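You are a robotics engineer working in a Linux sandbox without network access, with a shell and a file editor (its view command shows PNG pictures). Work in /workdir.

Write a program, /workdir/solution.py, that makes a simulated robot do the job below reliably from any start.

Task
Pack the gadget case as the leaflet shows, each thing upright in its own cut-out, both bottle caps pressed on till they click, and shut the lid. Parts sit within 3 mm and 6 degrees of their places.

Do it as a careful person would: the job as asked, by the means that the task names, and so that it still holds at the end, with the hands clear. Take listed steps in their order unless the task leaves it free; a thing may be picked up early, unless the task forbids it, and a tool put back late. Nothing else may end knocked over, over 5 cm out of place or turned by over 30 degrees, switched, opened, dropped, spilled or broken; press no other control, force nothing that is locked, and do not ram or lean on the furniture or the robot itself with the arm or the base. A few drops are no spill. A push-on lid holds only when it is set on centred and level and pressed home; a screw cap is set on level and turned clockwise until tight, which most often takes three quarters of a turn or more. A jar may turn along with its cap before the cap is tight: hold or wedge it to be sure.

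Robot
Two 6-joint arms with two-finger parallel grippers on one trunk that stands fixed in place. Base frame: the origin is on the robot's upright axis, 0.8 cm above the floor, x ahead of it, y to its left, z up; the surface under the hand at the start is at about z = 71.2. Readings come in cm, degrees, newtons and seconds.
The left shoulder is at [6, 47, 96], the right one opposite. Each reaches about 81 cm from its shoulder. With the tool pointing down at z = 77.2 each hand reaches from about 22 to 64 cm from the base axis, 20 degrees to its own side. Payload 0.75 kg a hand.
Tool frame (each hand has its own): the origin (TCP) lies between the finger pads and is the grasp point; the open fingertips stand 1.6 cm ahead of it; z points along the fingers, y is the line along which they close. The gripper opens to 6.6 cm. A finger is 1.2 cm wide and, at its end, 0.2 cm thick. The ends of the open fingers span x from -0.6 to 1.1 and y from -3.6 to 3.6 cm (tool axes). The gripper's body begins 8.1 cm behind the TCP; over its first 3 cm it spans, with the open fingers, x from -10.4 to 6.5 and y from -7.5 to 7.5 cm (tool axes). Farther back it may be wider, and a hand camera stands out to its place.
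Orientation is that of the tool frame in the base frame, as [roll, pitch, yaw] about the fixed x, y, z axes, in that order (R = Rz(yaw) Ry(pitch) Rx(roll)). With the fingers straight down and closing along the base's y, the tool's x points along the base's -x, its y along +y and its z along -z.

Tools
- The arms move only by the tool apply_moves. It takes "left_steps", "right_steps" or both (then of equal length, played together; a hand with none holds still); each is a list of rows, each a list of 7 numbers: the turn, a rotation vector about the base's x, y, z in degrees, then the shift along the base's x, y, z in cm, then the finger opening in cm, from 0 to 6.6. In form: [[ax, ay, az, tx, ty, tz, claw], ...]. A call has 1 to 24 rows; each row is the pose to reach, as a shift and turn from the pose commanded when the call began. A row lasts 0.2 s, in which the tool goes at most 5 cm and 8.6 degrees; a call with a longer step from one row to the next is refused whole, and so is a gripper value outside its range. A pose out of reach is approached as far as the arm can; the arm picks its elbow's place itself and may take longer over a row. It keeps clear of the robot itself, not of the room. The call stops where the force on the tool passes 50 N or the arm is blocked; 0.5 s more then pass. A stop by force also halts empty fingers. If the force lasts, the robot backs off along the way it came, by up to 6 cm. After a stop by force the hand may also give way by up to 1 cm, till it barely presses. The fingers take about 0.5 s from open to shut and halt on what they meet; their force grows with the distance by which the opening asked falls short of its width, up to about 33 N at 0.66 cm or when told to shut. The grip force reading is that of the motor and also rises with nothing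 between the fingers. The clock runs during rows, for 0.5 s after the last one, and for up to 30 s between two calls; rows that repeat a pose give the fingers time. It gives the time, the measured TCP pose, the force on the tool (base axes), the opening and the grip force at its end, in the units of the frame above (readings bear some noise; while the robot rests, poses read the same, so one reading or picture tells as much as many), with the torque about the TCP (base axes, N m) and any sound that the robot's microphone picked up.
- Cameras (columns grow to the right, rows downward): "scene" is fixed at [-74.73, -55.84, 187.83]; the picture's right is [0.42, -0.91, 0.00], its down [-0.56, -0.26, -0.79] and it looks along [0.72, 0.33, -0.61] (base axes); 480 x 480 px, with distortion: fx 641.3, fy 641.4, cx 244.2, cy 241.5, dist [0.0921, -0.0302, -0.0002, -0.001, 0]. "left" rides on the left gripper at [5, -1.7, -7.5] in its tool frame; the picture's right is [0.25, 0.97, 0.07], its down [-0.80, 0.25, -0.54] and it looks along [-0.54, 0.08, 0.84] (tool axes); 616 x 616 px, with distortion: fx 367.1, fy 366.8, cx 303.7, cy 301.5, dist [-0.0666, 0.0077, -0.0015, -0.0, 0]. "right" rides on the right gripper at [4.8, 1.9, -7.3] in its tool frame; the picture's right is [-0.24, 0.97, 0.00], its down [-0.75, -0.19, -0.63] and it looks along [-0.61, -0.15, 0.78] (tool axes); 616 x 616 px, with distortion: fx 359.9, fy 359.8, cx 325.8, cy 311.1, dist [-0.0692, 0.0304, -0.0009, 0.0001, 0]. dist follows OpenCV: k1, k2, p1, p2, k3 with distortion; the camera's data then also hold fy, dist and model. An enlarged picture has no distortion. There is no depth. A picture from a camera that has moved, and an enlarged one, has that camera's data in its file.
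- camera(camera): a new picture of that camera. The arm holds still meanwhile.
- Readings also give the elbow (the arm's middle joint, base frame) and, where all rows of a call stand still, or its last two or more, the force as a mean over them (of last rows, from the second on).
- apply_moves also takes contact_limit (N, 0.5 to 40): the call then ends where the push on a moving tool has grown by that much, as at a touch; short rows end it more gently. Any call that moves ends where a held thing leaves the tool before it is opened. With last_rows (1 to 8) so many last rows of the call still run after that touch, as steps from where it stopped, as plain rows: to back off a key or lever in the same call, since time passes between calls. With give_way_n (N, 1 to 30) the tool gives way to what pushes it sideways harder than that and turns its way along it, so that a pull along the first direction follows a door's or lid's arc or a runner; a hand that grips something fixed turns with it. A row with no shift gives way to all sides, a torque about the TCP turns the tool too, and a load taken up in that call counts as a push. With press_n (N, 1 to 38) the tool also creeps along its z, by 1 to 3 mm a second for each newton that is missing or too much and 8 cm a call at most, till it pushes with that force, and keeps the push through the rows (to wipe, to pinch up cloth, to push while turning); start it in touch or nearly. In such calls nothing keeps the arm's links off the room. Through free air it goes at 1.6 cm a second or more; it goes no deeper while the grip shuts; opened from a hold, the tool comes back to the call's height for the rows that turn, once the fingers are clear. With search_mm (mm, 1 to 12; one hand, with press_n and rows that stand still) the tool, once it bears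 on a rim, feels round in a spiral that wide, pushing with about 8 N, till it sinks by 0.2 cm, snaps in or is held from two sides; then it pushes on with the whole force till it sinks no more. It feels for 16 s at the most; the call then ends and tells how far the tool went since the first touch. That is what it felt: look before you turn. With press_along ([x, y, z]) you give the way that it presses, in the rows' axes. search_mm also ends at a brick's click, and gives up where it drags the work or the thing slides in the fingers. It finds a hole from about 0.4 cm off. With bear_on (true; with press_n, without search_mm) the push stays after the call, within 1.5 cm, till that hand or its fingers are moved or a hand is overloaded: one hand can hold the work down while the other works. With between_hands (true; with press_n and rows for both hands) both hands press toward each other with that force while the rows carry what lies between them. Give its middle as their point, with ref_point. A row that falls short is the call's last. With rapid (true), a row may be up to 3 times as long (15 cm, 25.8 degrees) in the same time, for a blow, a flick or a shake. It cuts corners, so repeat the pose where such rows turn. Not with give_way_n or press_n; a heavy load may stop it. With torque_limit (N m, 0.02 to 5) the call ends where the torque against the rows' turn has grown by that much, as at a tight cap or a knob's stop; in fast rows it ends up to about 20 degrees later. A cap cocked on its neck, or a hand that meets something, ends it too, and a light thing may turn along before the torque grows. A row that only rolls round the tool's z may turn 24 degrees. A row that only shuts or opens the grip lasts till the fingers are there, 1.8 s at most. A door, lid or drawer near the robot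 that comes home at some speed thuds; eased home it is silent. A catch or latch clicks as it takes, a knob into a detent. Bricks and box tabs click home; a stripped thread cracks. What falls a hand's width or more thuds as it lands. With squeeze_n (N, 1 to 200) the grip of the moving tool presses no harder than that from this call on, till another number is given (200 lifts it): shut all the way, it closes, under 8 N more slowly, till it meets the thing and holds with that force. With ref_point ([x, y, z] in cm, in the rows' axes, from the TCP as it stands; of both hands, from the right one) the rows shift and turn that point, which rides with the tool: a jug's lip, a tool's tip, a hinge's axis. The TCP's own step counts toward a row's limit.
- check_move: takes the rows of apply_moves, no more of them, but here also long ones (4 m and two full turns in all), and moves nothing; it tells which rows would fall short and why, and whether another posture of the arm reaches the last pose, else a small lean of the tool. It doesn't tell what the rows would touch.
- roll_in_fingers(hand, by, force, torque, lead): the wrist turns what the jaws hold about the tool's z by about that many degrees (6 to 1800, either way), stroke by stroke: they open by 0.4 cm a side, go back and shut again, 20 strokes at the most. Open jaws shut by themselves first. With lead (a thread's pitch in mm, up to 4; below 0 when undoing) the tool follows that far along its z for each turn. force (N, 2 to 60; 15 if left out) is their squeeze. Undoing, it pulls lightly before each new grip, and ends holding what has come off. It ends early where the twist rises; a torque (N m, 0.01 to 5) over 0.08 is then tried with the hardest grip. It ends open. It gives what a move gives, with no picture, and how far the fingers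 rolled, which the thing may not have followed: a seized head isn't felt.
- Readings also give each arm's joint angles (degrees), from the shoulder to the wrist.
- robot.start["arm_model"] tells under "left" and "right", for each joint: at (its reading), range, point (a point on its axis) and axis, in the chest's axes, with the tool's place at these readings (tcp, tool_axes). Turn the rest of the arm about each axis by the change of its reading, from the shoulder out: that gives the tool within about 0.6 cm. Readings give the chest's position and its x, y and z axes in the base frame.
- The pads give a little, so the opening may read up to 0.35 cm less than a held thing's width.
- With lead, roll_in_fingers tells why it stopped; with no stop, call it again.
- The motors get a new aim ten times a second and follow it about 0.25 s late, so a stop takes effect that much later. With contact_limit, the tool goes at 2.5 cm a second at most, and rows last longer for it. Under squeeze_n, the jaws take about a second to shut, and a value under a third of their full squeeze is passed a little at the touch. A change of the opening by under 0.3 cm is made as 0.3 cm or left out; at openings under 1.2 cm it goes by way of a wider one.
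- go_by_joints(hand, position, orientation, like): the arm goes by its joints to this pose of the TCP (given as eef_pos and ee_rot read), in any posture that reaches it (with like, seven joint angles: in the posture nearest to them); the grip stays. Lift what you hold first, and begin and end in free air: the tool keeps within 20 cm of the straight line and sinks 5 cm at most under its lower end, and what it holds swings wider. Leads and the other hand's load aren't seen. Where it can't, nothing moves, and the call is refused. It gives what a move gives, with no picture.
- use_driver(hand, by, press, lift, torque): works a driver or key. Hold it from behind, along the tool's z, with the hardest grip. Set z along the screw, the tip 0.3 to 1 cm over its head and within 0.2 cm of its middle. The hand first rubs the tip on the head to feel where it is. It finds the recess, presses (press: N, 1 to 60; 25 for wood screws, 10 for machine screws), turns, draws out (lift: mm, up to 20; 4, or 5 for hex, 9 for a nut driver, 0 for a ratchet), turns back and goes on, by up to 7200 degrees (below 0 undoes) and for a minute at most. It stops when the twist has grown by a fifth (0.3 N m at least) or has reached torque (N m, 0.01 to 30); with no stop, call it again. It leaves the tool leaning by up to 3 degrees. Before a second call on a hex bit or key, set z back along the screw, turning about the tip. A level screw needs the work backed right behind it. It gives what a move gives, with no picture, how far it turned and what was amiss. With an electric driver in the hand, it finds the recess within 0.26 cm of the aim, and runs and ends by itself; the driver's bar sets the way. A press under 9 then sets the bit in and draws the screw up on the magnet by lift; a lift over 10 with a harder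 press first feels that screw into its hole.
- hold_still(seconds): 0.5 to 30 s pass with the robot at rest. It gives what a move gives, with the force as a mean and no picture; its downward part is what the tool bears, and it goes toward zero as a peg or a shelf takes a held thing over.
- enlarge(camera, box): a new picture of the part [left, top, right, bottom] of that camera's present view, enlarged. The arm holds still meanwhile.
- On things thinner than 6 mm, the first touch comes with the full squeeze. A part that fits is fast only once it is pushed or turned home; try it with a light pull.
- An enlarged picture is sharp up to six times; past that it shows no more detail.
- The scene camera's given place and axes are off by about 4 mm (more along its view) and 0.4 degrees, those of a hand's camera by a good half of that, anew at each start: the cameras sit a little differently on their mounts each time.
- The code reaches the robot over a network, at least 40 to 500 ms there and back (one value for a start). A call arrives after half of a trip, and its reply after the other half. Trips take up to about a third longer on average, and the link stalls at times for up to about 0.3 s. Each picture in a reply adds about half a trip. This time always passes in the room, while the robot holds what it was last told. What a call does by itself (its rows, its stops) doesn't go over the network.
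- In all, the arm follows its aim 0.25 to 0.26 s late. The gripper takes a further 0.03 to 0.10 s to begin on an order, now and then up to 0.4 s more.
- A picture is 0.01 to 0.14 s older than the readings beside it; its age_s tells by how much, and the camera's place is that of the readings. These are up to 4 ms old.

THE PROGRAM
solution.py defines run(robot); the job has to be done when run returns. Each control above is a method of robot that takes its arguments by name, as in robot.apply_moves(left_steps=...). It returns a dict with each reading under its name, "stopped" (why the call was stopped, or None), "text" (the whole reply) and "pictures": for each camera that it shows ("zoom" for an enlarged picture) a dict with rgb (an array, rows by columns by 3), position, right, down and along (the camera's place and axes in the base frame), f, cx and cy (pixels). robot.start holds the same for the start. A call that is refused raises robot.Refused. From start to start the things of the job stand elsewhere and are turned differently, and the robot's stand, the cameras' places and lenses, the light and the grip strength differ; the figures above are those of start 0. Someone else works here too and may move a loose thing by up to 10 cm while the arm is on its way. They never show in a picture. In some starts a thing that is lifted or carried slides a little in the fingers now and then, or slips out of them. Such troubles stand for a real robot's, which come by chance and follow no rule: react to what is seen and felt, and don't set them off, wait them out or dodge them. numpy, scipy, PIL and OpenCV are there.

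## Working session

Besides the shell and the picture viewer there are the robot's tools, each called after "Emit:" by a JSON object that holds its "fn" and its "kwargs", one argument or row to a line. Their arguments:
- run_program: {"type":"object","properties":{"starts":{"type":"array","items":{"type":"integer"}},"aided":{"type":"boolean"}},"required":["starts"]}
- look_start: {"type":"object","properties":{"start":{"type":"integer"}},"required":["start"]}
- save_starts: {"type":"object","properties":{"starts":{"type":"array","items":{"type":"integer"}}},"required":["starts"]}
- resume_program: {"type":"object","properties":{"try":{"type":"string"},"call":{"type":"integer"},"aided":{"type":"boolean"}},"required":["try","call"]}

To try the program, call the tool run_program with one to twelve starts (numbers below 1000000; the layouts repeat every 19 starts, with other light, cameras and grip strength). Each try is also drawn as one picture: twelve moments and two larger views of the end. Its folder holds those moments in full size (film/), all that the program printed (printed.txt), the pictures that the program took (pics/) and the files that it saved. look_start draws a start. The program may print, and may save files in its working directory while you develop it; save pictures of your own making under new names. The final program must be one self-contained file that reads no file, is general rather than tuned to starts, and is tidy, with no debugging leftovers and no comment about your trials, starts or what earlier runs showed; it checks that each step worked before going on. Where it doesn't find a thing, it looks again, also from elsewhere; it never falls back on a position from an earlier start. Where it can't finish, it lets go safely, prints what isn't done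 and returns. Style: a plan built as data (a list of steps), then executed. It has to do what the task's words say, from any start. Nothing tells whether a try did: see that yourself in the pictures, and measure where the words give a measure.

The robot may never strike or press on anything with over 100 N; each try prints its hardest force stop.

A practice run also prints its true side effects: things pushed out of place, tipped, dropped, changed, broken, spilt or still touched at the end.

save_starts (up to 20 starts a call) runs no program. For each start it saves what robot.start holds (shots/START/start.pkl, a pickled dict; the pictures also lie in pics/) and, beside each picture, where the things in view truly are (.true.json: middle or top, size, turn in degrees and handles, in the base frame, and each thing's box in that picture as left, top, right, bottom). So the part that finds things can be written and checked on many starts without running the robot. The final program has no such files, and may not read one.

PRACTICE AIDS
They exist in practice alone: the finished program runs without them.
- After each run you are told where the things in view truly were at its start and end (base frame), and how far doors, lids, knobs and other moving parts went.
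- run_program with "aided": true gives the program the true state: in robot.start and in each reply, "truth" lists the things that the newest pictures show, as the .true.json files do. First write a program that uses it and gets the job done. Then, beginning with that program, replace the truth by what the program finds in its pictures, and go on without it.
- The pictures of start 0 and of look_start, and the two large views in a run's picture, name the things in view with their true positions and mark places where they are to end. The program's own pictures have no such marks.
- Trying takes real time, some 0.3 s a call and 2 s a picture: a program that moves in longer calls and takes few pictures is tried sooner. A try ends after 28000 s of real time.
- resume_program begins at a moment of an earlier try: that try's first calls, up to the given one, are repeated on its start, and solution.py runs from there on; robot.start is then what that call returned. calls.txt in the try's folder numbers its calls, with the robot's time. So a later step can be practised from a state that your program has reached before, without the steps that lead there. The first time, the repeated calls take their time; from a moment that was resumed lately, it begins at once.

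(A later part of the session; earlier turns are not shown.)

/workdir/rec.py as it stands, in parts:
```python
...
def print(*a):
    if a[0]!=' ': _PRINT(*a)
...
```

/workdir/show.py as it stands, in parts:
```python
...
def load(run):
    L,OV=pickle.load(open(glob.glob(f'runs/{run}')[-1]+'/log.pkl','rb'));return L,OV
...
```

```bash
cd /workdir && cat src/h_job.py src/z_run.py rec.py x1.py n.sh tr.py show.py ed.py dev.py t13.py
```

```text
# ---------------------------------------------------------------- handling the things

PUSHES = (3, 9, 15, 21, 27, 33, 39, 45, 51)
LID_DRAWN = 52


class Packer:
    """Carries out the steps of the plan."""

    def __init__(self, robot):
        self.scene = Scene(robot)
        self.random, self.whim = np.random.default_rng(0), 0.

    def look_round(self):
        scene = self.scene
        for arm in scene.arms:
            arm.take_aim(max(2, 100 - arm.reading[2, 3]))
        for arm in scene.arms:
            arm.swing(scene.home(arm))
        scene.survey()

    def perch(self, arm, tool):
        """Goes to above a pose of the tool, just over the tops of the things, and looks."""
        rise = max(3, self.scene.bed + TALLEST + ROOM - arm.lowest(tool))
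        self.scene.travel(arm, arm.solve(raised(tool, rise)))
        return arm.look()

    def pick_up(self, thing, grasp):
        scene, arm = self.scene, grasp.arm
        arm.claw = min(WIDE_OPEN, grasp.width + 1.3)
        planned = thing.pose @ grasp.tool

        def goal_in(view):
            scene.check_thing(thing, view)
            if norm(untwist(inv(planned) @ thing.pose @ grasp.tool)[3:]) > 0.3:
                raise Trouble(f"the {thing.name} lies another way round")
            return thing.pose @ grasp.tool

        goal = goal_in(self.perch(arm, planned))
        hover = thing.at(thing.handle.points)[:, 2].max() + 0.9 - arm.lowest(goal)
        arm.glide(raised(goal, hover))
        goal = goal_in(arm.look())
        arm.glide(raised(goal, hover - 0.3), goal, speed=4)
        arm.grip(0, 7 if thing.is_soft else 200)
        if not -0.6 - thing.is_soft < arm.opening - grasp.width < 0.2:
            arm.grip(grasp.width + 1.3)
            raise Trouble(f"the fingers did not close on the {thing.name}")
        pads = pose(*Fingers.PAD)
        miss = untwist(inv(arm.pose @ pads) @ goal @ pads) * (1, 0, 1, 0, 1, 0)
        arm.load, arm.hold = thing, pads @ twist(miss) @ inv(grasp.tool @ pads)
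        thing.put(arm.pose @ arm.hold, arm)

    def set_down(self, thing, stop):
        scene, arm = self.scene, thing.parent
        is_seat, hover = stop.depth > 0.5, stop.depth * Body.scale + 0.8

        def goal(x=0., y=0., z=0.):
            return pose(*scene.case.pose[:3, :3] @ (x, y, z)) @ stop.pose @ inv(thing.local)

        def take_in(view):
            scene.check_load(view)
            if stop.holder:
                scene.check_case(view)

        def stir(x, y):
            turn = np.linspace(0, 4 * math.pi, 23)
            circles = np.sqrt(np.sin(turn / 4)) * np.exp(1j * turn)
            arm.trace([goal(x * at.real, y * at.imag, -0.1) for at in circles], arm.push)

        take_in(self.perch(arm, goal()))
        arm.glide(goal(z=hover), speed=5)
        take_in(arm.look())
        arm.heard_click = False
        arm.glide(goal(z=hover - 0.4), goal(z=-0.1), speed=2.5, push=3 if is_seat and not thing.is_soft else 1)
        if is_seat and (thing.is_soft or (thing.pose - stop.pose)[2, 3] > 0.35):
            stir(0.25, 0.5 if thing.is_soft else 0.25)
        high = (thing.pose - stop.pose)[2, 3]
        if high > max(0.5, stop.depth - 1.1):
            arm.glide(goal(z=hover))
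            raise Trouble(f"the {thing.name} stays {high:.1f} cm too high")
        arm.load = None
        thing.put(stop.pose, stop.holder)
        arm.grip(arm.opening + (2 if thing.is_soft else 0.8))
        self.inspect(arm, thing)

    def inspect(self, arm, thing):
        """Draws the hand back from a thing, and sees where it is and whether that is its seat."""
        scene = self.scene
        arm.glide(raised(arm.pose, max(4, scene.bed + TALLEST + ROOM - arm.lowest(arm.pose))), speed=6)
        thing.has_clicked |= arm.heard_click
        view = arm.look()
        if thing.parent:
            scene.check_case(view)
        scene.check_thing(thing, view)

    def press(self, body, point, pushes):
        """Presses shut fingers on a point of a body, ever harder, till something clicks."""
        scene = self.scene
        arm, turn = best_touch(scene, [body.at(point)])
        arm.claw, arm.heard_click = 0., False
        scene.check_case(self.perch(arm, pose(*body.at(point)) @ turn))
        tool = pose(*body.at(point)) @ turn
        arm.glide(raised(tool, 0.8))
        for push in pushes:
            arm.glide(raised(tool, min(0, (arm.pose - tool)[2, 3]) - 0.1), speed=2, push=push)
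            if arm.heard_click:
                break
        return arm

    def advance(self, thing):
        """Takes a thing one move nearer to its seat."""
        if thing.local is None:
            self.scene.search(thing)
        elif thing.is_stuck and self.random.random() < 0.7:
            self.inspect(self.press(thing, thing.size * (0, 0, 1), (3, 8, 14)), thing)
        else:
            move = best_way(self.scene, thing, self.random, self.whim)[1]
            if move is None:
                raise Trouble(f"no arm can take the {thing.name} to its place")
            (self.set_down if thing.is_held else self.pick_up)(thing, move)

    def persist(self, act, is_done):
        """Acts till the work is done, in a new way after each trouble."""
        self.whim, reason = 0., "it does not stay so"
        for _ in range(14):
            if not is_done():
                try:
                    act()
                except Trouble as trouble:
                    self.whim, reason = self.whim + 0.4, trouble
                    if self.whim > 1.8:
                        break
        if not is_done():
            raise Trouble(reason)

    def pack(self, *names):
        """Packs things in this order, but those last that can only be passed from hand to hand."""
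        things = [self.scene.things[name] for name in names]
        for _ in range(2 * len(things)):
            rest = [thing for thing in things if not thing.is_packed]
            if not rest:
                return
            thing = next((thing for thing in rest if thing.local is not None
                          and best_way(self.scene, thing, self.random, 0)[0] < RELAY_COST + 1), rest[0])
            self.persist(lambda: self.advance(thing), lambda: thing.is_packed)
        raise Trouble("things do not stay in their places")

    def press_home(self, name):
        cap = self.scene.things[name]

        def act():
            self.pack(name)
            self.inspect(self.press(cap, cap.size * (0, 0, 1), PUSHES), cap)

        self.persist(act, lambda: cap.is_packed and cap.has_clicked)

    def pull_lid(self):
        """Pinches a side wall of the open lid and draws it forward."""
        scene, lid = self.scene, self.scene.lid

        def tool(arm, angle, back=0.):
            point = moved(lid.sized(lid.opened(scene.case, angle)), np.array([-13.5, 13.2 * arm.side, 1]))
            return pose(*point, heading(scene.case.pose), -82) @ FINGERS_DOWN @ pose(*-Fingers.PAD - (0, 0, back))

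        angles = lid.angle + (LID_DRAWN - lid.angle) * eased(20)
        arm = max(scene.arms, key=lambda arm: 20 * self.whim * self.random.random()
                  + min(leeway(arm.solve(tool(arm, angle))) for angle in angles))
        arm.claw = 2.5
        scene.travel(arm, arm.solve(tool(arm, lid.angle, 5)))
        fit = scene.sight(lid, arm.look(), lid.pose, 0.3, 1)
        if fit.match < SURE or abs(untwist(inv(lid.pose) @ fit.pose)[1]) > 0.7:
            raise Trouble("the lid is not where it was")
        arm.glide(tool(arm, lid.angle), speed=4)
        arm.grip(0, 7)
        arm.trace([tool(arm, angle) for angle in angles])
        arm.grip(2)
        arm.glide(tool(arm, LID_DRAWN, 8), speed=5)
        lid.turn_to(scene.case, LID_DRAWN)

    def lower_lid(self):
        """Eases the half shut lid down with the fingertips on its top."""
        scene, lid = self.scene, self.scene.lid
        spot = np.array([-16.5, math.copysign(7, scene.case.pose[1, 3]), 3.8])
        points = [moved(lid.sized(lid.opened(scene.case, angle)), spot)
                  for angle in np.linspace(lid.angle + 3, 2, 22)]
        arm, turn = best_touch(scene, points)
        arm.claw = 0.
        scene.travel(arm, arm.solve(raised(pose(*points[0]), 3) @ turn))
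        arm.glide(pose(*points[0]) @ turn)
        arm.heard_click = False
        arm.trace([pose(*point) @ turn for point in points])
        arm.glide(raised(arm.pose, 4))
        lid.has_clicked |= arm.heard_click

    def shut_lid(self):
        scene, lid = self.scene, self.scene.lid

        def act():
            arm = scene.arms[int(scene.case.pose[1, 3] < 0)]
            scene.check_lid(arm)
            if lid.angle > LID_DRAWN + 15:
                self.pull_lid()
            elif lid.angle > 6:
                self.lower_lid()
            elif not lid.has_clicked:
                arm = self.press(lid, np.array([-17, 2 * arm.side, 3.8]), PUSHES)
                arm.glide(raised(arm.pose, 4))
                lid.has_clicked = arm.heard_click
                scene.check_lid(arm)

        self.persist(act, lambda: lid.has_clicked and lid.angle <= 6)

    def stand_clear(self):
        for arm in self.scene.arms:
            self.scene.travel(arm, self.scene.home(arm))
# ---------------------------------------------------------------- the plan

PLAN = [
    (Packer.look_round,),
    (Packer.pack, "battery bank", "mouse", "folding charger", "fast charger"),
    (Packer.pack, "mist bottle", "adaptor", "cologne", "flashlight", "lip balm"),
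    (Packer.pack, "blue cap"),
    (Packer.press_home, "blue cap"),
    (Packer.pack, "gold cap"),
    (Packer.press_home, "gold cap"),
    (Packer.pack, "insert"),
    (Packer.pack, "earbud case", "mint tin", "card reader", "cable reel"),
    (Packer.shut_lid,),
    (Packer.stand_clear,),
]


def run(robot):
    packer = Packer(robot)
    for done, (action, *names) in enumerate(PLAN):
        try:
            action(packer, *names)
        except (Trouble, robot.Refused) as trouble:
            print(f"Stopped because {trouble}. Not done:")
            for action, *names in PLAN[done:]:
                print(" ", action.__name__.replace("_", " "), ", ".join(names))
            return


# ======== development recorder (not part of the final program)
import pickle as _pk, time as _time, traceback as _tb
np.set_printoptions(suppress=True);_LOG=[];_NOTES=[];_OV={}
def note(*a):
    _NOTES.append('[%d] '%(len(_LOG)-1)+' '.join(str(np.round(x,2)) if isinstance(x,(np.ndarray,float,np.floating)) else str(x) for x in a))
class _Rec:
    def __init__(s,r): s._r=r;s.start=_RESUME or r.start;s.Refused=r.Refused;s._add('start',{},s.start)
    def _add(s,name,kw,r):
        d=dict(r);d['pictures']={c:{**{k:v for k,v in p.items() if k!='rgb'},'png':cv2.imencode('.png',p['rgb'])[1]} for c,p in r.get('pictures',{}).items()}
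        _LOG.append((name,kw,d))
        snd=[l for l in r['text'].split('\n') if l.lower().startswith(('sound','heard')) or 'thud' in l or 'click' in l or 'out of reach' in l] if name!='start' else []
        if snd or r.get('stopped'): note('REPLY',r.get('stopped'),snd)
    def __getattr__(s,name):
        def call(**kw):
            try: r=getattr(s._r,name)(**kw)
            except s._r.Refused as e: _LOG.append((name,kw,str(e)));note('REFUSED',name,e);raise
            s._add(name,kw,r);return r
        return call
_look=Arm.look;_fit=View.fit;_run=run
def _look2(s):
    v=_look(s);v.n=len(_LOG)-1;return v
def _fit2(s,body,guess,cov,others=(),*a,**k):
    f=_fit(s,body,guess,cov,others,*a,**k);d=untwist(inv(guess)@f.pose);n=getattr(s,'n',0)
    note('   fit v%d'%n,body.name,'m%.2f s%.0f'%(f.match,f.seen),(f.pose-guess)[:3,3],np.degrees(d[3:]).round(1))
    e=body.edges(f.pose,s.eye,others);_OV.setdefault(n,[]).append((body.name,f.match,np.float32(s.project(f.pose,e.points)),f.pose,guess,s.camera,Body.scale));return f
def _wrap(cls,name,before=None,after=None):
    f=getattr(cls,name)
    def g(*a,**k):
        if before: before(*a,**k)
        r=f(*a,**k)
        if after: after(r,*a,**k)
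        return r
    setattr(cls,name,g)
import sys as _sys
def _followed(r,a,path,push=0):
    W=a.true_frames(path[-1])[6];p=a.load.local[:3,3] if a.load else Fingers.TIP;R=_LOG[-1][2]
    note(' ',_sys._getframe(2).f_code.co_name[:2],a.name[0],'miss',moved(a.pose,p)-moved(W,p),np.degrees(untwist(a.pose@inv(W))[3:]).round(1),'F',np.round(R[a.name+'_wrist_force']),'w',a.opening,*(['push',push] if push else []))
_wrap(Arm,'follow',after=_followed)
_wrap(Arm,'grip',after=lambda r,a,*x,**k:note('  grip',a.claw,'->',a.opening,_LOG[-1][2][a.name+'_grasp_force']))
_wrap(Packer,'pick_up',before=lambda s,t,g:note('PICK',t.name,g.arm.name,t.pose[:3,3],'w',g.width,'tool z',(t.pose@g.tool)[:3,2],'x',(t.pose@g.tool)[:3,0]))
_wrap(Packer,'set_down',before=lambda s,t,st:note('PUT',t.name,st.holder and st.holder.name,st.local[:3,3],round(heading(st.local)),'depth',st.depth))
def _checkpoint(s,name=''):
    arms=s.scene.arms;r=arms[0].robot
    for a in arms: a.robot=None
    _STATES[len(_LOG)-1]=(name,_pk.dumps((Body.scale,s.scene.calibration.values,[(a.mount,a.errors,a.aim,a.claw) for a in arms],s.scene.trays,s.scene.lid.angle,{b.name:(b.pose,b.is_packed,b.has_clicked) for b in s.scene.bodies()})))
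    for a in arms: a.robot=r
    note('STEP',name)
_STATES={};_TROUBLES=[]
_wrap(Packer,'persist',before=lambda s,*a:_checkpoint(s,_sys._getframe(2).f_code.co_name))
_PRINT=print
def print(*a):
    if a[0]!=' ': _PRINT(*a)
_wrap(Lid,'turn_to',after=lambda r,s,c,a:note('LID',a))
_wrap(Packer,'press',before=lambda s,b,*a:note('PRESS',b.name))
def _trouble(s,*a): Exception.__init__(s,*a);note('TROUBLE',*a);_TROUBLES.append('%d %s'%(len(_LOG)-1,a[0]))
Trouble.__init__=_trouble
def resume(run,n):
    global _RESUME
    L,_=_pk.load(open(f'/workdir/runs/{run}/log.pkl','rb'));st=_pk.loads(_pk.load(open(f'/workdir/runs/{run}/states.pkl','rb'))[n][1])
    while 'left_eef_pos' not in L[n][2]: n-=1
    _RESUME={**L[n][2],'pictures':{c:{**p,'rgb':cv2.imdecode(p['png'],1)} for c,p in L[0][2]['pictures'].items()}};del L
    def restore(s):
        S=s.scene;Body.scale,v,A,S.trays,S.lid.angle,B=st;S.calibration.values=v[:62]
        for a,x in zip(S.arms,A): a.mount,a.errors,a.aim,a.claw=x
        S.case.put(B['case'][0]);S.lid.put(B['lid'][0],S.case)
        for k,t in S.things.items():
            if k in B:
                t.put(B[k][0]);t.has_clicked=B[k][2] if len(B[k])>2 else k=='gold cap'
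                if B[k][1]: t.parent,t.local=t.seat.holder,t.seat.local
    PLAN[0]=(restore,)
_RESUME=None
Arm.look=_look2;View.fit=_fit2
def run(robot):
    t0=_time.time();c0=_time.process_time()
    try: _run(_Rec(robot))
    except Trouble: pass
    except Exception: print(_tb.format_exc()[-200:]);note(_tb.format_exc())
    print(' | '.join(_TROUBLES)[:700]);_pk.dump(_STATES,open('states.pkl','wb'))
    print('calls',len(_LOG),'pics',sum(l[0]=='camera' for l in _LOG),'real %.0f cpu %.0f mem %d'%(_time.time()-t0,_time.process_time()-c0,__import__('resource').getrusage(0).ru_maxrss/1000))
    _pk.dump((_LOG,_OV),open('log.pkl','wb'));open('notes.txt','w').write('\n'.join(_NOTES)+'\n')
resume('011_start13',428)
#!/bin/sh
# n.sh 011_4 from to [grep]
awk -F'[][]' -v a=$2 -v b=$3 '$2>=a && $2<=b' runs/$(echo $1|sed s/_/_start/)/notes.txt | grep -E "${4:-.}" | sed -E 's/ +/ /g; s/\[ /[/g; s/ \]/]/g; s/-0\.([] ])/0\1/g; s/([0-9])\.([] ])/\1\2/g; s/([^0-9])0\./\1./g; s/ fit v[0-9]+//; s/ miss//'
import sys
from show import *
L,OV=load(sys.argv[1].replace('_','_start'))
for n in range(int(sys.argv[2]),min(len(L),int(sys.argv[3])+1)):
    if isinstance(L[n][2],dict):
        for t in L[n][2].get('truth',[]):
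            if any(k in t['name'] for k in sys.argv[4:]): print(n,L[n][0][:3],t['name'][:12],t.get('centre'),t.get('yaw'),t.get('tilt'),t.get('foot_top_z'))
# show.py RUN n1 n2 .. [s=400] [c=3] [z=name]  : recorded pictures with their fits
import sys
from dev import *
def load(run):
    L,OV=pickle.load(open(glob.glob(f'runs/{run}')[-1]+'/log.pkl','rb'));return L,OV
def picture(L,n):
    p=dict(list(L[n][2]['pictures'].values())[0]);p['rgb']=cv2.imdecode(p['png'],1);return p
def overlay(L,OV,n,size=400,zoom=None):
    v=View(picture(L,n),np.eye(4));c=np.array(v.rgb.shape[:2])/2;h=c[0];F=OV.get(n,[])
    best={}
    for f in F:
        if f[0] not in best or f[1]>=best[f[0]][1]: best[f[0]]=f
    for f in best.values():
        if zoom and zoom in f[0] and len(f[2]): u=f[2].clip(0,616);c=(u.min(0)+u.max(0))/2;h=np.ptp(u,axis=0).max()*.9+10
    k=size/2/h;M=np.array([[-k,0,k*c[0]+size/2],[0,-k,k*c[1]+size/2]])
    im=cv2.warpAffine((255*(v.rgb/255)**.75).astype(np.uint8),M,(size,size),flags=cv2.INTER_CUBIC)
    for f in best.values():
        for u in f[2]@M[:,:2].T+M[:,2]:
            if abs(u).max()<1e4: cv2.circle(im,tuple((u*16).astype(int)),9,(0,255,0) if f[1]>.5 else (255,0,0),-1,cv2.LINE_AA,4)
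    return lab(im,f'{n}{L[n][1]["camera"][0]}')
if __name__=='__main__':
    kw=dict(a.split('=') for a in sys.argv[1:] if '=' in a);ims=[]
    for a in sys.argv[1:]:
        if '=' in a: continue
        if '_' in a: L,OV=load(a.replace('_','_start'));continue
        lo,hi=(a.split('-')*2)[:2]
        ims+=[overlay(L,OV,n,int(kw.get('s',400)),kw.get('z')) for n in range(int(lo),min(int(hi)+1,len(L))) if L[n][0]=='camera']
    mont(ims,int(kw.get('c',3)),'tmp/a.png')
def sub(f,a,b):
    import glob
    f=(glob.glob('/workdir/src/'+f+'_*.py') or [f])[0];s=open(f).read();assert s.count(a)==1,(f,a,s.count(a));open(f,'w').write(s.replace(a,b))
def between(f,a,z,b):
    import glob
    f=(glob.glob('/workdir/src/'+f+'_*.py') or [f])[0];s=open(f).read();assert s.count(a)==1,(f,a,s.count(a));i=s.index(a);j=s.index(z,i+1) if z else len(s);open(f,'w').write(s[:i]+b+s[j:])
import glob
from util import *
import geo
for f in sorted(glob.glob('/workdir/src/[a-y]_*.py')): exec(compile(open(f).read(),f,'exec'))
np.set_printoptions(precision=3,suppress=True,linewidth=170)
TN={'mini battery bank':'battery bank','travel mouse':'mouse','cologne bottle':'cologne','travel adaptor':'adaptor','mini flashlight':'flashlight','body mist bottle':'mist bottle','cologne cap':'gold cap','mist cap':'blue cap','foam insert':'insert','gadget case':'case'}
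def tpose(t): return pose(*t['centre'][:2],t['foot_top_z'][0],t['yaw']+90)
def draw(v,items,crop=None,size=300,gamma=.7):
    """items: (body,pose,others)"""
    E=[(b.edges(T,v.eye,o),T) for b,T,o in items]
    if crop:
        uv=v.project(items[0][0].sized(items[0][1]),np.concatenate([s.points for s in items[0][0].solids])).clip(0,len(v.rgb));c=(uv.min(0)+uv.max(0))/2;h=np.ptp(uv,axis=0).max()/2*crop+4
    else: c=np.array(v.rgb.shape[:2])/2;h=c[0]
    k=size/2/h;M=np.array([[-k,0,k*c[0]+size/2],[0,-k,k*c[1]+size/2]])
    im=cv2.warpAffine((255*(v.rgb/255)**gamma*(1-(1-v.open[...,None])*[.25,.25,0])).astype(np.uint8),M,(size,size),flags=cv2.INTER_CUBIC)
    for e,T in E:
        for u,s,w in zip(v.project(T,e.points)@M[:,:2].T+M[:,2],e.side,e.weight):
            if abs(u).max()<1e4: cv2.circle(im,tuple((u*16).astype(int)),14,(0,255,0) if w<.5 else (255,0,255) if s==0 else (255,0,0),-1,cv2.LINE_AA,4)
    return im
def setup(run,fn,cn):
    P=pics(run);th=make_things();case=make_case(th);arms={}
    for h,sd in(('left',1),('right',-1)):
        Ms=[]
        for p in P:
            if p['cam']==h and p['kind']!='zoom' and p['n'] in fn:
                M=inv(geo.toolpose(p['st'],h))@geo.campose(p);f=View(p,M).fit(Fingers(p['st'][h+'_grip_width']),np.eye(4),spread(np.eye(4),.3,.05,M));Ms.append((f.match,inv(f.pose)@M))
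        arms[h]=Linkage(sd,max(Ms,key=lambda m:m[0])[1])
    cal=Calibration(list(arms.values()));an=None
    def view(p):
        a=arms[p['cam']];q=a.angles(geo.toolpose(p['st'],p['cam']));C=a.camera(q)
        nominal=geo.toolpose(p['st'],p['cam'])@inv(geo.toolpose(first[p['cam']]['st'],p['cam']))@geo.campose(first[p['cam']])
        v=View(p,C@inv(nominal)@geo.campose(p) if p['kind']=='zoom' else C);v.cover(C@inv(a.mount),Fingers(p['st'][p['cam']+'_grip_width']).solids,5);v.q=q;v.n=p['n'];return v
    first={p['cam']:p for p in P if p['n']==0}
    for p in P:
        if p['n'] in cn and p['kind'] in arms:
            v=view(p);T=tpose(p['truth']['gadget case']);a=arms[p['cam']]
            f=v.fit(case,T,spread(T,.7,2.5,a.true_frames(v.q)[5]));an=an or cal.new_anchor(f.pose);pre=untwist(inv(cal.anchored(an))@f.pose)
            cal.add(a,v.q,f,an);print(p['n'],'%.2f'%f.match,pre[:3].round(2),np.degrees(pre[3:]).round(2),cal.values[[0,1,-3,-2,-1]].round(3))
    case.put(cal.anchored(an))
    return P,th,case,arms,cal,view
def cached(run):
    D=pickle.load(open(f'cache/cache_{run}.pkl','rb'))
    for k in('CV','SV'):
        vs=[]
        for d in D[k]:
            v=View.__new__(View);v.__dict__=d;v.open=np.float32(v.open);v.tones=cv2.transform(np.float32(v.rgb),OPPONENT);vs.append(v)
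        D[k]=vs
    D['true']=(D['T']['case']['size'][0]+D['T']['case']['size'][1])/46;Body.scale=D['scale'];return D
RUNS=['009_start0','009_start3']+['010_start%d'%k for k in(1,4,5,6,8,10,11,13,16,18)]
from dev import *
import re,sys,time,os
ORDER=['battery bank','mouse','folding charger','fast charger','mist bottle','adaptor','cologne','flashlight','lip balm','blue cap','gold cap','insert','earbud case','mint tin','card reader','cable reel']
def mk(run):
    D=cached(run);start=pickle.load(open(f'shots/{run.split("start")[1]}/start.pkl','rb'));S=Scene(type('R',(),dict(start=start)));Body.scale=D['scale'];S.calibration.values[1]=D['bed'];S.case.put(D['case']);S.lid.put(S.lid.opened(S.case,105),S.case)
    f=f'cache/found_{run}.pkl'
    if not os.path.exists(f):
        vs=list(D['SV']);S.view_from=lambda *a:vs.pop(0);S.calibrate=lambda a:0
        for v in vs: v.arm=type('A',(),dict(camera=lambda q,c=v.camera:c))
        S.survey();pickle.dump(({n:t.pose for n,t in S.things.items()},S.trays),open(f,'wb'))
    P,S.trays=pickle.load(open(f,'rb'))
    for n in P: S.things[n].put(P[n])
    return S
def mk2(k):
    T={}
    for f in glob.glob(f'shots/{k}/pics/*.true.json'):
        J=json.load(open(f));J=J['things'] if isinstance(J,dict) else J
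        T.update({TN.get(t['name'],t['name']):t for t in J})
    S=Scene(type('R',(),dict(start=pickle.load(open(f'shots/{k}/start.pkl','rb')))));C=tpose(T['case']);Body.scale=T['case']['size'][0]/26.8;S.calibration.values[1]=C[2,3];S.case.put(C);S.lid.put(S.lid.opened(S.case,105),S.case)
    for n,t in S.things.items(): t.put(tpose(T[n]) if n in T else pose(0,-60)@C)
    for sd in(1,-1): S.trays.append(np.concatenate([moved(t.sized(t.pose),t.points) for n,t in S.things.items() if n in T and (t.pose-C)[1,3]*sd>0]))
    S.absent=[n for n in S.things if n not in T];return S
if __name__=='__main__':
  for run in list(range(19))[int(sys.argv[1])::2]:
    S=mk2(run);rnd=np.random.default_rng(0);t0=time.time();out=[]
    for n in ORDER[:2][::1 if S.case.pose[1,3]>0 else -1]+ORDER[2:]:
        t=S.things[n];o=n[:3]+':'
        try:
            for k in range(5):
                g=next_move(S,t,rnd,0);a=g.arm;T=t.pose@g.tool;o+='%s%d'%(a.name[0].upper(),round(math.degrees(math.asin(T[2,0]))));a.q=a.solve(T);a.opening=g.width;t.put(t.pose,a)
                st=next_move(S,t,rnd,0);t.put(st.pose)
                if st.depth>.5: t.parent,t.local=t.seat.holder,t.seat.local;break
                o+='t' if st.holder is None else 'c'
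        except Trouble as e: o+='FAIL';t.parent,t.local=t.seat.holder,t.seat.local
        if n not in S.absent and ('FAIL' in o or len(re.findall('[LR]',o))>2 or re.search('[45]\\d',o) or n[:3] in 'bat mou ins'): out.append(o)
    print(run,S.case.pose[:2,3].round(),'%.0fs'%(time.time()-t0),' '.join(out),flush=True)
```

```bash
cd /workdir && ./n.sh 021_20 168 216 'PICK|PUT|push|TROUBLE|REPLY|grip|fit v.* mist' | grep -v 'm0\?\.[0-3]' | head -60; python tr.py 021_20 168 230 mist
```

```text
[169] tr l [.05 0 .3] [0 0 -.1] F [-5 10 8] w 2.6 push 3
[170] grip 3.4 -> 3.4 .0
[172] PICK mist bottle left [39.18 35.21 72.05] w 2.13 tool z [.06 -.07 -1] x [-.67 .73 -.09]
[175] mist bottle m.79 s29 [.01 .06 -.01] [0 0 -.5]
[175] mist bottle m.82 s29 [.06 .04 -.12] [.1 -.1 -2]
[177] mist bottle m.83 s29 [.08 -.01 -.05] [0 -.1 -.9]
[177] mist bottle m.84 s29 [.08 -.02 -.08] [.2 -.1 -1.3]
[179] grip .0 -> 2.03 21.3
[179] PUT mist bottle case [-4.69 -2.35 3] 30 depth .0
[180] REPLY stopped in row 6 (left hand): the held thing left the tool; the commanded pose is now the measured one []
[181] TROUBLE the mist bottle slipped out of the fingers
[187] mist bottle m.43 s15 [.13 -1.1 .01] [.1 0 -10.7]
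[187] mist bottle m.43 s15 [-.01 0 0] [.1 0 -.2]
[187] mist bottle m.70 s11 [.49 .13 0] [0 -.2 8.1]
[187] mist bottle m.78 s9 [0 .03 -.01] [0 0 .4]
[187] mist bottle m.73 s11 [.02 .01 0] [0 -.2 .6]
[187] mist bottle m.88 s8 [.02 0 0] [0 .1 .1]
[187] mist bottle m.43 s14 [.42 .04 0] [0 0 -.9]
[187] PICK mist bottle left [39.36 35.18 72.08] w 2.13 tool z [.06 -.06 -1] x [-.62 .78 -.09]
[189] mist bottle m.79 s29 [.03 .04 -.09] [0 0 .1]
[189] mist bottle m.80 s29 [.05 .03 -.14] [.1 0 .2]
[191] mist bottle m.84 s29 [.02 .02 -.04] [0 0 .1]
[191] mist bottle m.84 s29 [.02 .02 -.07] [.1 0 .3]
[193] grip .0 -> 2.03 20.6
[193] PUT mist bottle case [-4.69 -2.35 3] 30 depth .0
[196] mist bottle m.82 s22 [-.02 .04 .12] [-.3 .5 .1]
[198] mist bottle m.83 s22 [-.01 .04 .12] [-.4 .3 .5]
[199] tr l [-.03 .02 .09] [-.2 -.2 -.2] F [-2 2 3] w 2.03 push 1
[200] grip 2.83 -> 2.83 .2
[202] mist bottle m.84 s29 [.03 -.02 -.01] [-.2 -.2 -.2]
[202] mist bottle m.84 s29 [.03 -.02 -.01] [-.3 -.2 -.2]
[202] PICK mist bottle right [39.1 .15 74.69] w 3.48 tool z [.15 .1 -.98] x [-.82 -.54 -.18]
[207] mist bottle m.76 s28 [-.04 -.06 .02] [0 .1 0]
[207] mist bottle m.75 s28 [-.04 -.06 .03] [0 .1 .1]
[209] mist bottle m.77 s27 [.01 0 0] [0 0 0]
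[209] mist bottle m.77 s27 [.01 0 .01] [0 -.1 0]
[211] grip .0 -> 3.38 20.8
[211] PUT mist bottle case [5.21 -9.81 .4] 0 depth 2.37
[213] REPLY stopped in row 6 (right hand): the held thing left the tool; the commanded pose is now the measured one []
[214] TROUBLE the mist bottle slipped out of the fingers
168 cam body mist bo [38.8, 34.8, 74.7] 131.0 0 [71.8, 77.7]
168 cam mist cap [40.4, -38.1, 72.6] 98.0 0 [71.8, 73.4]
169 app body mist bo [38.8, 34.8, 74.7] 131.0 0 [71.8, 77.7]
169 app mist cap [40.4, -38.1, 72.6] 98.0 0 [71.8, 73.4]
170 app body mist bo [38.8, 34.8, 74.7] 131.0 0 [71.8, 77.7]
170 app mist cap [40.4, -38.1, 72.6] 98.0 0 [71.8, 73.4]
171 app body mist bo [38.8, 34.8, 74.7] 131.0 0 [71.8, 77.7]
171 app mist cap [40.4, -38.1, 72.6] 98.0 0 [71.8, 73.4]
172 cam body mist bo [38.8, 34.8, 74.7] 131.0 0 [71.8, 77.7]
172 cam mist cap [40.4, -38.1, 72.6] 98.0 0 [71.8, 73.4]
173 app body mist bo [38.8, 34.8, 74.7] 131.0 0 [71.8, 77.7]
173 app mist cap [40.4, -38.1, 72.6] 98.0 0 [71.8, 73.4]
174 app body mist bo [38.8, 34.8, 74.7] 131.0 0 [71.8, 77.7]
174 app mist cap [40.4, -38.1, 72.6] 98.0 0 [71.8, 73.4]
175 cam body mist bo [38.8, 34.8, 74.7] 131.0 0 [71.8, 77.7]
176 app body mist bo [38.8, 34.8, 74.7] 131.0 0 [71.8, 77.7]
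177 cam body mist bo [38.8, 34.8, 74.7] 131.0 0 [71.8, 77.7]
178 app body mist bo [38.8, 34.8, 74.7] 131.0 0 [71.8, 77.7]
179 app body mist bo [38.8, 34.8, 74.7] 131.0 0 [71.8, 77.7]
180 app body mist bo [38.9, 34.8, 74.7] 129.0 0 [71.8, 77.7]
181 go_ body mist bo [38.9, 34.8, 74.7] 129.0 0 [71.8, 77.7]
182 app body mist bo [38.9, 34.8, 74.7] 129.0 0 [71.8, 77.7]
183 cam body mist bo [38.9, 34.8, 74.7] 129.0 0 [71.8, 77.7]
184 app body mist bo [38.9, 34.8, 74.7] 129.0 0 [71.8, 77.7]
185 cam body mist bo [38.9, 34.8, 74.7] 129.0 0 [71.8, 77.7]
186 app body mist bo [38.9, 34.8, 74.7] 129.0 0 [71.8, 77.7]
187 cam body mist bo [38.9, 34.8, 74.7] 129.0 0 [71.8, 77.7]
187 cam mist cap [40.4, -38.1, 72.6] 98.0 0 [71.8, 73.4]
188 app body mist bo [38.9, 34.8, 74.7] 129.0 0 [71.8, 77.7]
188 app mist cap [40.4, -38.1, 72.6] 98.0 0 [71.8, 73.4]
189 cam body mist bo [38.9, 34.8, 74.7] 129.0 0 [71.8, 77.7]
190 app body mist bo [38.9, 34.8, 74.7] 129.0 0 [71.8, 77.7]
191 cam body mist bo [38.9, 34.8, 74.7] 129.0 0 [71.8, 77.7]
192 app body mist bo [38.9, 34.8, 74.7] 129.0 0 [71.8, 77.7]
193 app body mist bo [38.9, 34.8, 74.7] 129.0 0 [71.8, 77.7]
194 app body mist bo [38.9, 34.7, 83.7] 129.0 0 [80.7, 86.7]
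195 app body mist bo [38.3, -0.2, 83.6] 124.0 0 [80.6, 86.6]
196 cam body mist bo [38.3, -0.2, 83.6] 124.0 0 [80.6, 86.6]
196 cam mist cap [40.4, -38.1, 72.6] 98.0 0 [71.8, 73.4]
197 app body mist bo [38.3, -0.3, 78.2] 124.0 0 [75.2, 81.2]
197 app mist cap [40.4, -38.1, 72.6] 98.0 0 [71.8, 73.4]
198 cam body mist bo [38.3, -0.3, 78.2] 124.0 0 [75.2, 81.2]
198 cam mist cap [40.4, -38.1, 72.6] 98.0 0 [71.8, 73.4]
199 app body mist bo [38.3, -0.3, 77.4] 123.0 0 [74.4, 80.4]
199 app mist cap [40.4, -38.1, 72.6] 98.0 0 [71.8, 73.4]
200 app body mist bo [38.4, -0.3, 77.4] 123.0 0 [74.4, 80.4]
200 app mist cap [40.4, -38.1, 72.6] 98.0 0 [71.8, 73.4]
201 app body mist bo [38.4, -0.3, 77.4] 123.0 0 [74.4, 80.4]
201 app mist cap [40.4, -38.1, 72.6] 98.0 0 [71.8, 73.4]
202 cam body mist bo [38.4, -0.3, 77.4] 123.0 0 [74.4, 80.4]
202 cam mist cap [40.4, -38.1, 72.6] 98.0 0 [71.8, 73.4]
203 app body mist bo [38.4, -0.3, 77.4] 123.0 0 [74.4, 80.4]
203 app mist cap [40.4, -38.1, 72.6] 98.0 0 [71.8, 73.4]
204 app body mist bo [38.4, -0.3, 77.4] 123.0 0 [74.4, 80.4]
204 app mist cap [40.4, -38.1, 72.6] 98.0 0 [71.8, 73.4]
205 app body mist bo [38.4, -0.3, 77.4] 123.0 0 [74.4, 80.4]
205 app mist cap [40.4, -38.1, 72.6] 98.0 0 [71.8, 73.4]
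206 app body mist bo [38.4, -0.3, 77.4] 123.0 0 [74.4, 80.4]
206 app mist cap [40.4, -38.1, 72.6] 98.0 0 [71.8, 73.4]
207 cam body mist bo [38.4, -0.3, 77.4] 123.0 0 [74.4, 80.4]
207 cam mist cap [40.4, -38.1, 72.6] 98.0 0 [71.8, 73.4]
208 app body mist bo [38.4, -0.3, 77.4] 123.0 0 [74.4, 80.4]
208 app mist cap [40.4, -38.1, 72.6] 98.0 0 [71.8, 73.4]
209 cam body mist bo [38.4, -0.3, 77.4] 123.0 0 [74.4, 80.4]
209 cam mist cap [40.4, -38.1, 72.6] 98.0 0 [71.8, 73.4]
210 app body mist bo [38.4, -0.3, 77.4] 123.0 0 [74.4, 80.4]
210 app mist cap [40.4, -38.1, 72.6] 98.0 0 [71.8, 73.4]
211 app body mist bo [38.4, -0.4, 77.4] 123.0 0 [74.4, 80.4]
211 app mist cap [40.4, -38.1, 72.6] 98.0 0 [71.8, 73.4]
212 app body mist bo [38.7, -0.5, 83.7] 123.0 1 [80.7, 86.7]
212 app mist cap [40.4, -38.1, 72.6] 98.0 0 [71.8, 73.4]
213 app body mist bo [37.4, -3.3, 74.9] 92.0 91 [73.0, 76.9]
213 app mist cap [40.4, -38.1, 72.6] 98.0 0 [71.8, 73.4]
214 go_ body mist bo [37.4, -3.3, 74.9] 92.0 91 [73.0, 76.9]
214 go_ mist cap [40.4, -38.1, 72.6] 98.0 0 [71.8, 73.4]
215 app body mist bo [37.4, -3.3, 74.9] 92.0 91 [73.0, 76.9]
215 app mist cap [40.4, -38.1, 72.6] 98.0 0 [71.8, 73.4]
216 cam body mist bo [37.4, -3.3, 74.9] 92.0 91 [73.0, 76.9]
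216 cam mist cap [40.4, -38.1, 72.6] 98.0 0 [71.8, 73.4]
217 app body mist bo [37.4, -3.3, 74.9] 92.0 91 [73.0, 76.9]
217 app mist cap [40.4, -38.1, 72.6] 98.0 0 [71.8, 73.4]
218 cam body mist bo [37.4, -3.3, 74.9] 92.0 91 [73.0, 76.9]
219 app body mist bo [37.4, -3.3, 74.9] 92.0 91 [73.0, 76.9]
220 cam body mist bo [37.4, -3.3, 74.9] 92.0 91 [73.0, 76.9]
220 cam mist cap [40.4, -38.1, 72.6] 98.0 0 [71.8, 73.4]
221 app body mist bo [37.4, -3.3, 74.9] 92.0 91 [73.0, 76.9]
221 app mist cap [40.4, -38.1, 72.6] 98.0 0 [71.8, 73.4]
222 app body mist bo [37.4, -3.3, 74.9] 92.0 91 [73.0, 76.9]
222 app mist cap [40.4, -38.1, 72.6] 98.0 0 [71.8, 73.4]
223 cam body mist bo [37.4, -3.3, 74.9] 92.0 91 [73.0, 76.9]
223 cam mist cap [40.4, -38.1, 72.6] 98.0 0 [71.8, 73.4]
224 app body mist bo [37.4, -3.3, 74.9] 92.0 91 [73.0, 76.9]
224 app mist cap [40.4, -38.1, 72.6] 98.0 0 [71.8, 73.4]
225 cam body mist bo [37.4, -3.3, 74.9] 92.0 91 [73.0, 76.9]
226 app body mist bo [37.4, -3.3, 74.9] 92.0 91 [73.0, 76.9]
227 cam body mist bo [37.4, -3.3, 74.9] 92.0 91 [73.0, 76.9]
227 cam mist cap [40.4, -38.1, 72.6] 98.0 0 [71.8, 73.4]
228 app body mist bo [37.4, -3.3, 74.9] 92.0 91 [73.0, 76.9]
228 app mist cap [40.4, -38.1, 72.6] 98.0 0 [71.8, 73.4]
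229 app body mist bo [37.4, -3.3, 74.9] 92.0 91 [73.0, 76.9]
229 app mist cap [40.4, -38.1, 72.6] 98.0 0 [71.8, 73.4]
230 cam body mist bo [37.4, -3.3, 74.9] 92.0 91 [73.0, 76.9]
230 cam mist cap [40.4, -38.1, 72.6] 98.0 0 [71.8, 73.4]
```

```bash
cd /workdir && ./n.sh 021_22 60 400 'PICK|PUT|TROUBLE|REPLY|STEP'; echo; ./n.sh 021_26 60 600 'PICK|PUT|TROUBLE|REPLY|PRESS|LID' | cut -c1-110
```

```text
[66] STEP pack
[66] PICK battery bank right [35.33 -31.63 72.15] w 3.96 tool z [0 0 -1] x [-.98 .2 0]
[73] PUT battery bank case [-4.19 8.85 .4] 0 depth 1.18
[84] STEP pack
[84] PICK mouse left [55.88 29.77 72.19] w 4.9 tool z [0 0 -1] x [.67 .74 0]
[94] PUT mouse case [-8.55 11.78 4.85] -165 depth .0
[105] PICK mouse right [32.1 .15 76.52] w 4.9 tool z [.03 .01 -1] x [.93 .37 .03]
[115] PUT mouse case [-4.19 -8.37 .4] 0 depth 1.18
[126] STEP pack
[126] PICK folding charger left [38.08 17.79 72.22] w 3.39 tool z [0 0 -1] x [-.76 .65 0]
[133] PUT folding charger case [-8.61 12.02 4.85] -105 depth .0
[143] PICK folding charger right [31.97 .48 76.48] w 3.39 tool z [0 0 -1] x [-.14 -.99 0]
[152] PUT folding charger case [-4.19 2.91 .4] 0 depth 1.18
[162] STEP pack
[162] TROUBLE no arm can take the fast charger to its place
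[162] TROUBLE no arm can take the fast charger to its place
[162] TROUBLE no arm can take the fast charger to its place
[162] TROUBLE no arm can take the fast charger to its place
[162] TROUBLE no arm can take the fast charger to its place
[162] TROUBLE no arm can take the fast charger to its place

[61] LID 106.0
[67] PICK battery bank right [39.36 -15.83 73.3] w 4.09 tool z [0 0 -1] x [.98 .22 0]
[74] PUT battery bank case [-8.44 -10.17 4.85] 105 depth .0
[86] PICK battery bank left [35.42 -.35 77.63] w 4.09 tool z [0 0 -1] x [0 -1 0]
[95] PUT battery bank case [-4.19 8.85 .4] 0 depth 1.18
[105] PICK mouse left [60.88 42.8 73.34] w 5.06 tool z [-.09 -.02 -1] x [.96 .28 -.09]
[112] PUT mouse case [-4.19 -8.37 .4] 0 depth 1.18
[123] PICK folding charger left [43.04 30.83 73.3] w 3.5 tool z [0 0 -1] x [-.99 .14 0]
[129] PUT folding charger case [-4.19 2.91 .4] 0 depth 1.18
[140] PICK fast charger left [50.73 46.12 73.34] w 2.72 tool z [0 0 -1] x [.3 .95 0]
[146] PUT fast charger case [-4.19 -2.33 .4] 0 depth 1.18
[156] PICK mist bottle left [51.63 36.98 73.34] w 3.5 tool z [.41 .1 -.91] x [-.88 -.21 -.42]
[165] PUT mist bottle case [5.21 -9.81 .4] 0 depth 2.37
[175] PICK adaptor left [42.44 47.39 73.34] w 3.11 tool z [.17 -.05 -.99] x [-.94 .28 -.17]
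[182] PUT adaptor case [5.21 .28 .4] 180 depth 2.37
[192] PICK flashlight left [59.55 36.06 73.33] w 2.63 tool z [.03 -.25 -.97] x [-.09 .96 -.26]
[200] PUT flashlight case [5.21 -4.89 .4] 60 depth 2.37
[210] PICK cologne right [43.15 -25.73 73.33] w 2.92 tool z [-.11 -.49 -.87] x [.2 .84 -.5]
[219] PUT cologne case [-5.61 2.54 3] 180 depth .0
[230] PICK cologne left [41.46 11.04 75.94] w 2.92 tool z [-.08 0 -1] x [1 -.01 -.08]
[240] PUT cologne case [5.21 9.99 .4] -45 depth 2.37
[249] TROUBLE the cologne stays 1.9 cm too high
[249] PUT cologne case [5.21 9.99 .4] -45 depth 2.37
[258] PICK lip balm right [42.32 -30.3 73.34] w 1.85 tool z [-.07 -.33 -.94] x [.2 .92 -.34]
[268] PUT lip balm case [-4.25 -2.38 3] 180 depth .0
[279] PICK lip balm left [42.33 5.86 75.96] w 1.85 tool z [.17 -.01 -.99] x [-.98 .05 -.17]
[288] PUT lip balm case [5.21 5.08 .4] 150 depth 2.37
[297] PICK blue cap right [38.64 -36.4 73.35] w 1.85 tool z [-.12 -.12 -.98] x [-.69 -.7 .17]
[307] PUT blue cap mist bottle [0 0 4.97] 180 depth 1.23
[317] TROUBLE the blue cap stays 1.0 cm too high
[317] PUT blue cap mist bottle [0 0 4.97] 180 depth 1.23
[322] TROUBLE the blue cap is not seen in the fingers
[322] PUT blue cap mist bottle [0 0 4.97] 180 depth 1.23
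[331] PRESS blue cap
[344] REPLY None ['heard: snap']
[346] PICK gold cap right [34.06 -32.74 73.36] w 2.14 tool z [0 -.34 -.94] x [-.01 .94 -.34]
[352] PUT gold cap case [-4.25 -2.38 3] 165 depth .0
[363] PICK gold cap left [42.3 5.55 75.76] w 2.14 tool z [.08 -.03 -1] x [-.95 .29 -.08]
[372] PUT gold cap cologne [0 0 5.28] 120 depth 1.22
[381] PRESS gold cap
[390] REPLY None ['heard: snap']
[392] PICK insert right [51.28 -25.05 73.38] w 4.86 tool z [-.06 -.42 -.91] x [.12 .9 -.42]
[402] PUT insert case [-4.2 0 3.72] 0 depth 1.3
[414] PICK earbud case left [58.62 29.91 73.28] w 4.28 tool z [0 0 -1] x [-.11 .99 0]
[423] PUT earbud case insert [0 9.23 .3] 0 depth .8
[432] PICK mint tin left [49.86 30.18 73.27] w 2.92 tool z [.03 .08 -1] x [-.41 -.91 -.09]
[438] PUT mint tin insert [0 -10.18 .3] 0 depth .8
[447] PICK card reader right [36.93 -25.37 73.33] w 2.14 tool z [0 0 -1] x [-.73 -.69 0]
[453] TROUBLE the card reader is not where it was
[460] PICK card reader right [44.83 -22.07 73.35] w 2.14 tool z [0 0 -1] x [-.73 -.68 0]
[466] PUT card reader case [-8.54 -12.68 4.85] -30 depth .0
[476] PICK card reader left [35.63 -2.69 77.6] w 2.14 tool z [0 0 -1] x [-.68 .73 0]
[485] PUT card reader insert [0 3.96 .3] 0 depth .8
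[494] PICK cable reel left [45.02 37.6 73.3] w 4.28 tool z [0 0 -1] x [-.97 .26 0]
[500] PUT cable reel insert [0 -4.6 .3] 135 depth .8
[513] LID 106.0
[513] LID 104.0
[522] LID 52
[526] LID .0
[526] LID .0
[526] PRESS lid
[538] REPLY None ['heard: click']
[542] LID .0
[542] LID .0
```

```bash
cd /workdir && cat > tr.py <<'E'
import sys
from show import *
L,OV=load(sys.argv[1].replace('_','_start'));last={}
for n in range(int(sys.argv[2]),min(len(L),int(sys.argv[3])+1)):
    if isinstance(L[n][2],dict):
        for t in L[n][2].get('truth',[]):
            s=(t.get('centre'),t.get('yaw'),t.get('tilt'))
            if any(k in t['name'] for k in sys.argv[4:]) and last.get(t['name'])!=s: last[t['name']]=s;print(n,L[n][0][:3],t['name'][:12],*s)
E
ls runs; for r in runs/011_* runs/021_*; do echo $r picks $(grep -c PICK $r/notes.txt) slips $(grep -c 'slipped out' $r/notes.txt) moved $(grep -c 'not where' $r/notes.txt); done; ls runs/021_start20; du -sh runs; df -h . | tail -1; python - <<'E'
from show import *
L,OV=load('021_start20')
print(L[180][2]['text'][:900]);print(L[213][2]['text'][:1200])
print([t for t in L[214][2]['truth'] if 'body mist' in t['name']])
E
```

```text
002_start1
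003_start0
004_start0
004_start1
004_start10
004_start11
004_start2
004_start3
004_start4
004_start5
004_start6
004_start7
004_start8
004_start9
005_start0
006_start1
007_start9
008_start0
008_start4
009_start0
009_start3
010_start1
010_start10
010_start11
010_start13
010_start16
010_start18
010_start2
010_start4
010_start5
010_start6
010_start7
010_start8
011_start1
011_start13
011_start4
012_start13
013_start13
014_start13
015_start13
016_start13
017_start13
018_start13
019_start13
020_start13
021_start19
021_start20
021_start21
021_start22
021_start23
021_start24
021_start25
021_start26
runs/011_start1 picks 2 slips 0 moved 0
runs/011_start13 picks 21 slips 0 moved 3
runs/011_start4 picks 3 slips 0 moved 0
runs/021_start19 picks 2 slips 0 moved 0
runs/021_start20 picks 9 slips 2 moved 0
runs/021_start21 picks 2 slips 0 moved 0
runs/021_start22 picks 5 slips 0 moved 0
runs/021_start23 picks 10 slips 0 moved 1
runs/021_start24 picks 17 slips 0 moved 1
runs/021_start25 picks 4 slips 0 moved 0
runs/021_start26 picks 22 slips 0 moved 1
calls.txt
film
film.png
log.pkl
notes.txt
pics
printed.txt
solution.py
states.pkl
1.7G	runs
/dev/vda        252G  3.7G   78G   5% /
t: 456.2
left_eef_pos: [38.85, 34.88, 82.85]
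left_ee_rot: [-179.2, 4.9, 130.5]
left_wrist_force: [-1.8, 0.4, -0.1]
left_torque: [-0.05, -0.09, -0.01]
left_grip_width: 0.0
left_grasp_force: 17.0
left_joint angles: [18.4, 12.8, 0.0, 122.1, 4.9, 41.5, -34.7]
left_elbow: [17.81, 43.1, 123.89]
right_eef_pos: [26.03, -42.0, 104.09]
right_ee_rot: [-179.6, 0.1, -179.7]
right_wrist_force: [-2.8, 0.3, -1.7]
right_torque: [-0.01, -0.06, -0.01]
right_grip_width: 5.57
right_grasp_force: 0.1
right_joint angles: [14.4, -29.0, 0.0, 121.0, -0.4, 88.0, 14.1]
right_elbow: [-3.11, -49.32, 125.1]
left joints allow a turn about the tool's z of: [140.0, -210.0]
chest position: [-0.01, 0.01, 96.0]
chest axes: [[1.0, 0.0, 0.0], [0.0, 1.0, 0.0], [0.0, 0.0, 1.0]]
stopped in row 6 (left hand): the held thing left the tool; the commanded pose is now the measured one
t: 527.1
left_eef_pos: [26.11, 42.08, 104.09]
left_ee_rot: [180.0, -0.1, -180.0]
left_wrist_force: [1.1, 0.1, 0.3]
left_torque: [0.05, 0.08, 0.01]
left_grip_width: 2.83
left_grasp_force: 0.1
left_joint angles: [13.7, -28.8, 0.0, 120.9, 0.1, 88.0, 13.7]
left_elbow: [-3.01, 49.21, 125.17]
right_eef_pos: [46.96, -5.63, 85.46]
right_ee_rot: [-175.5, 8.7, -165.3]
right_wrist_force: [-1.6, -2.4, -1.6]
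right_torque: [0.03, -0.06, 0.04]
right_grip_width: 0.0
right_grasp_force: 16.2
right_joint angles: [48.2, 50.7, 0.0, 49.5, -8.8, 75.3, 35.7]
right_elbow: [23.99, -26.91, 110.41]
right joints allow a turn about the tool's z of: [140.0, -210.0]
chest position: [-0.01, 0.01, 96.0]
chest axes: [[1.0, 0.0, 0.0], [0.0, 1.0, 0.0], [0.0, 0.0, 1.0]]
stopped in row 6 (right hand): the held thing left the tool; the commanded pose is now the measured one
[{'name': 'body mist bottle', 'centre': [37.4, -3.3, 74.9], 'size': [3.5, 2.1, 6.0], 'yaw': 92.0, 'tilt': 91, 'foot_top_z': [73.0, 76.9]}]
```

```bash
cd /workdir && rm -f tmp/*.png; python show.py 021_20 216-220 s=450 c=3
```

```text
(no output)
```

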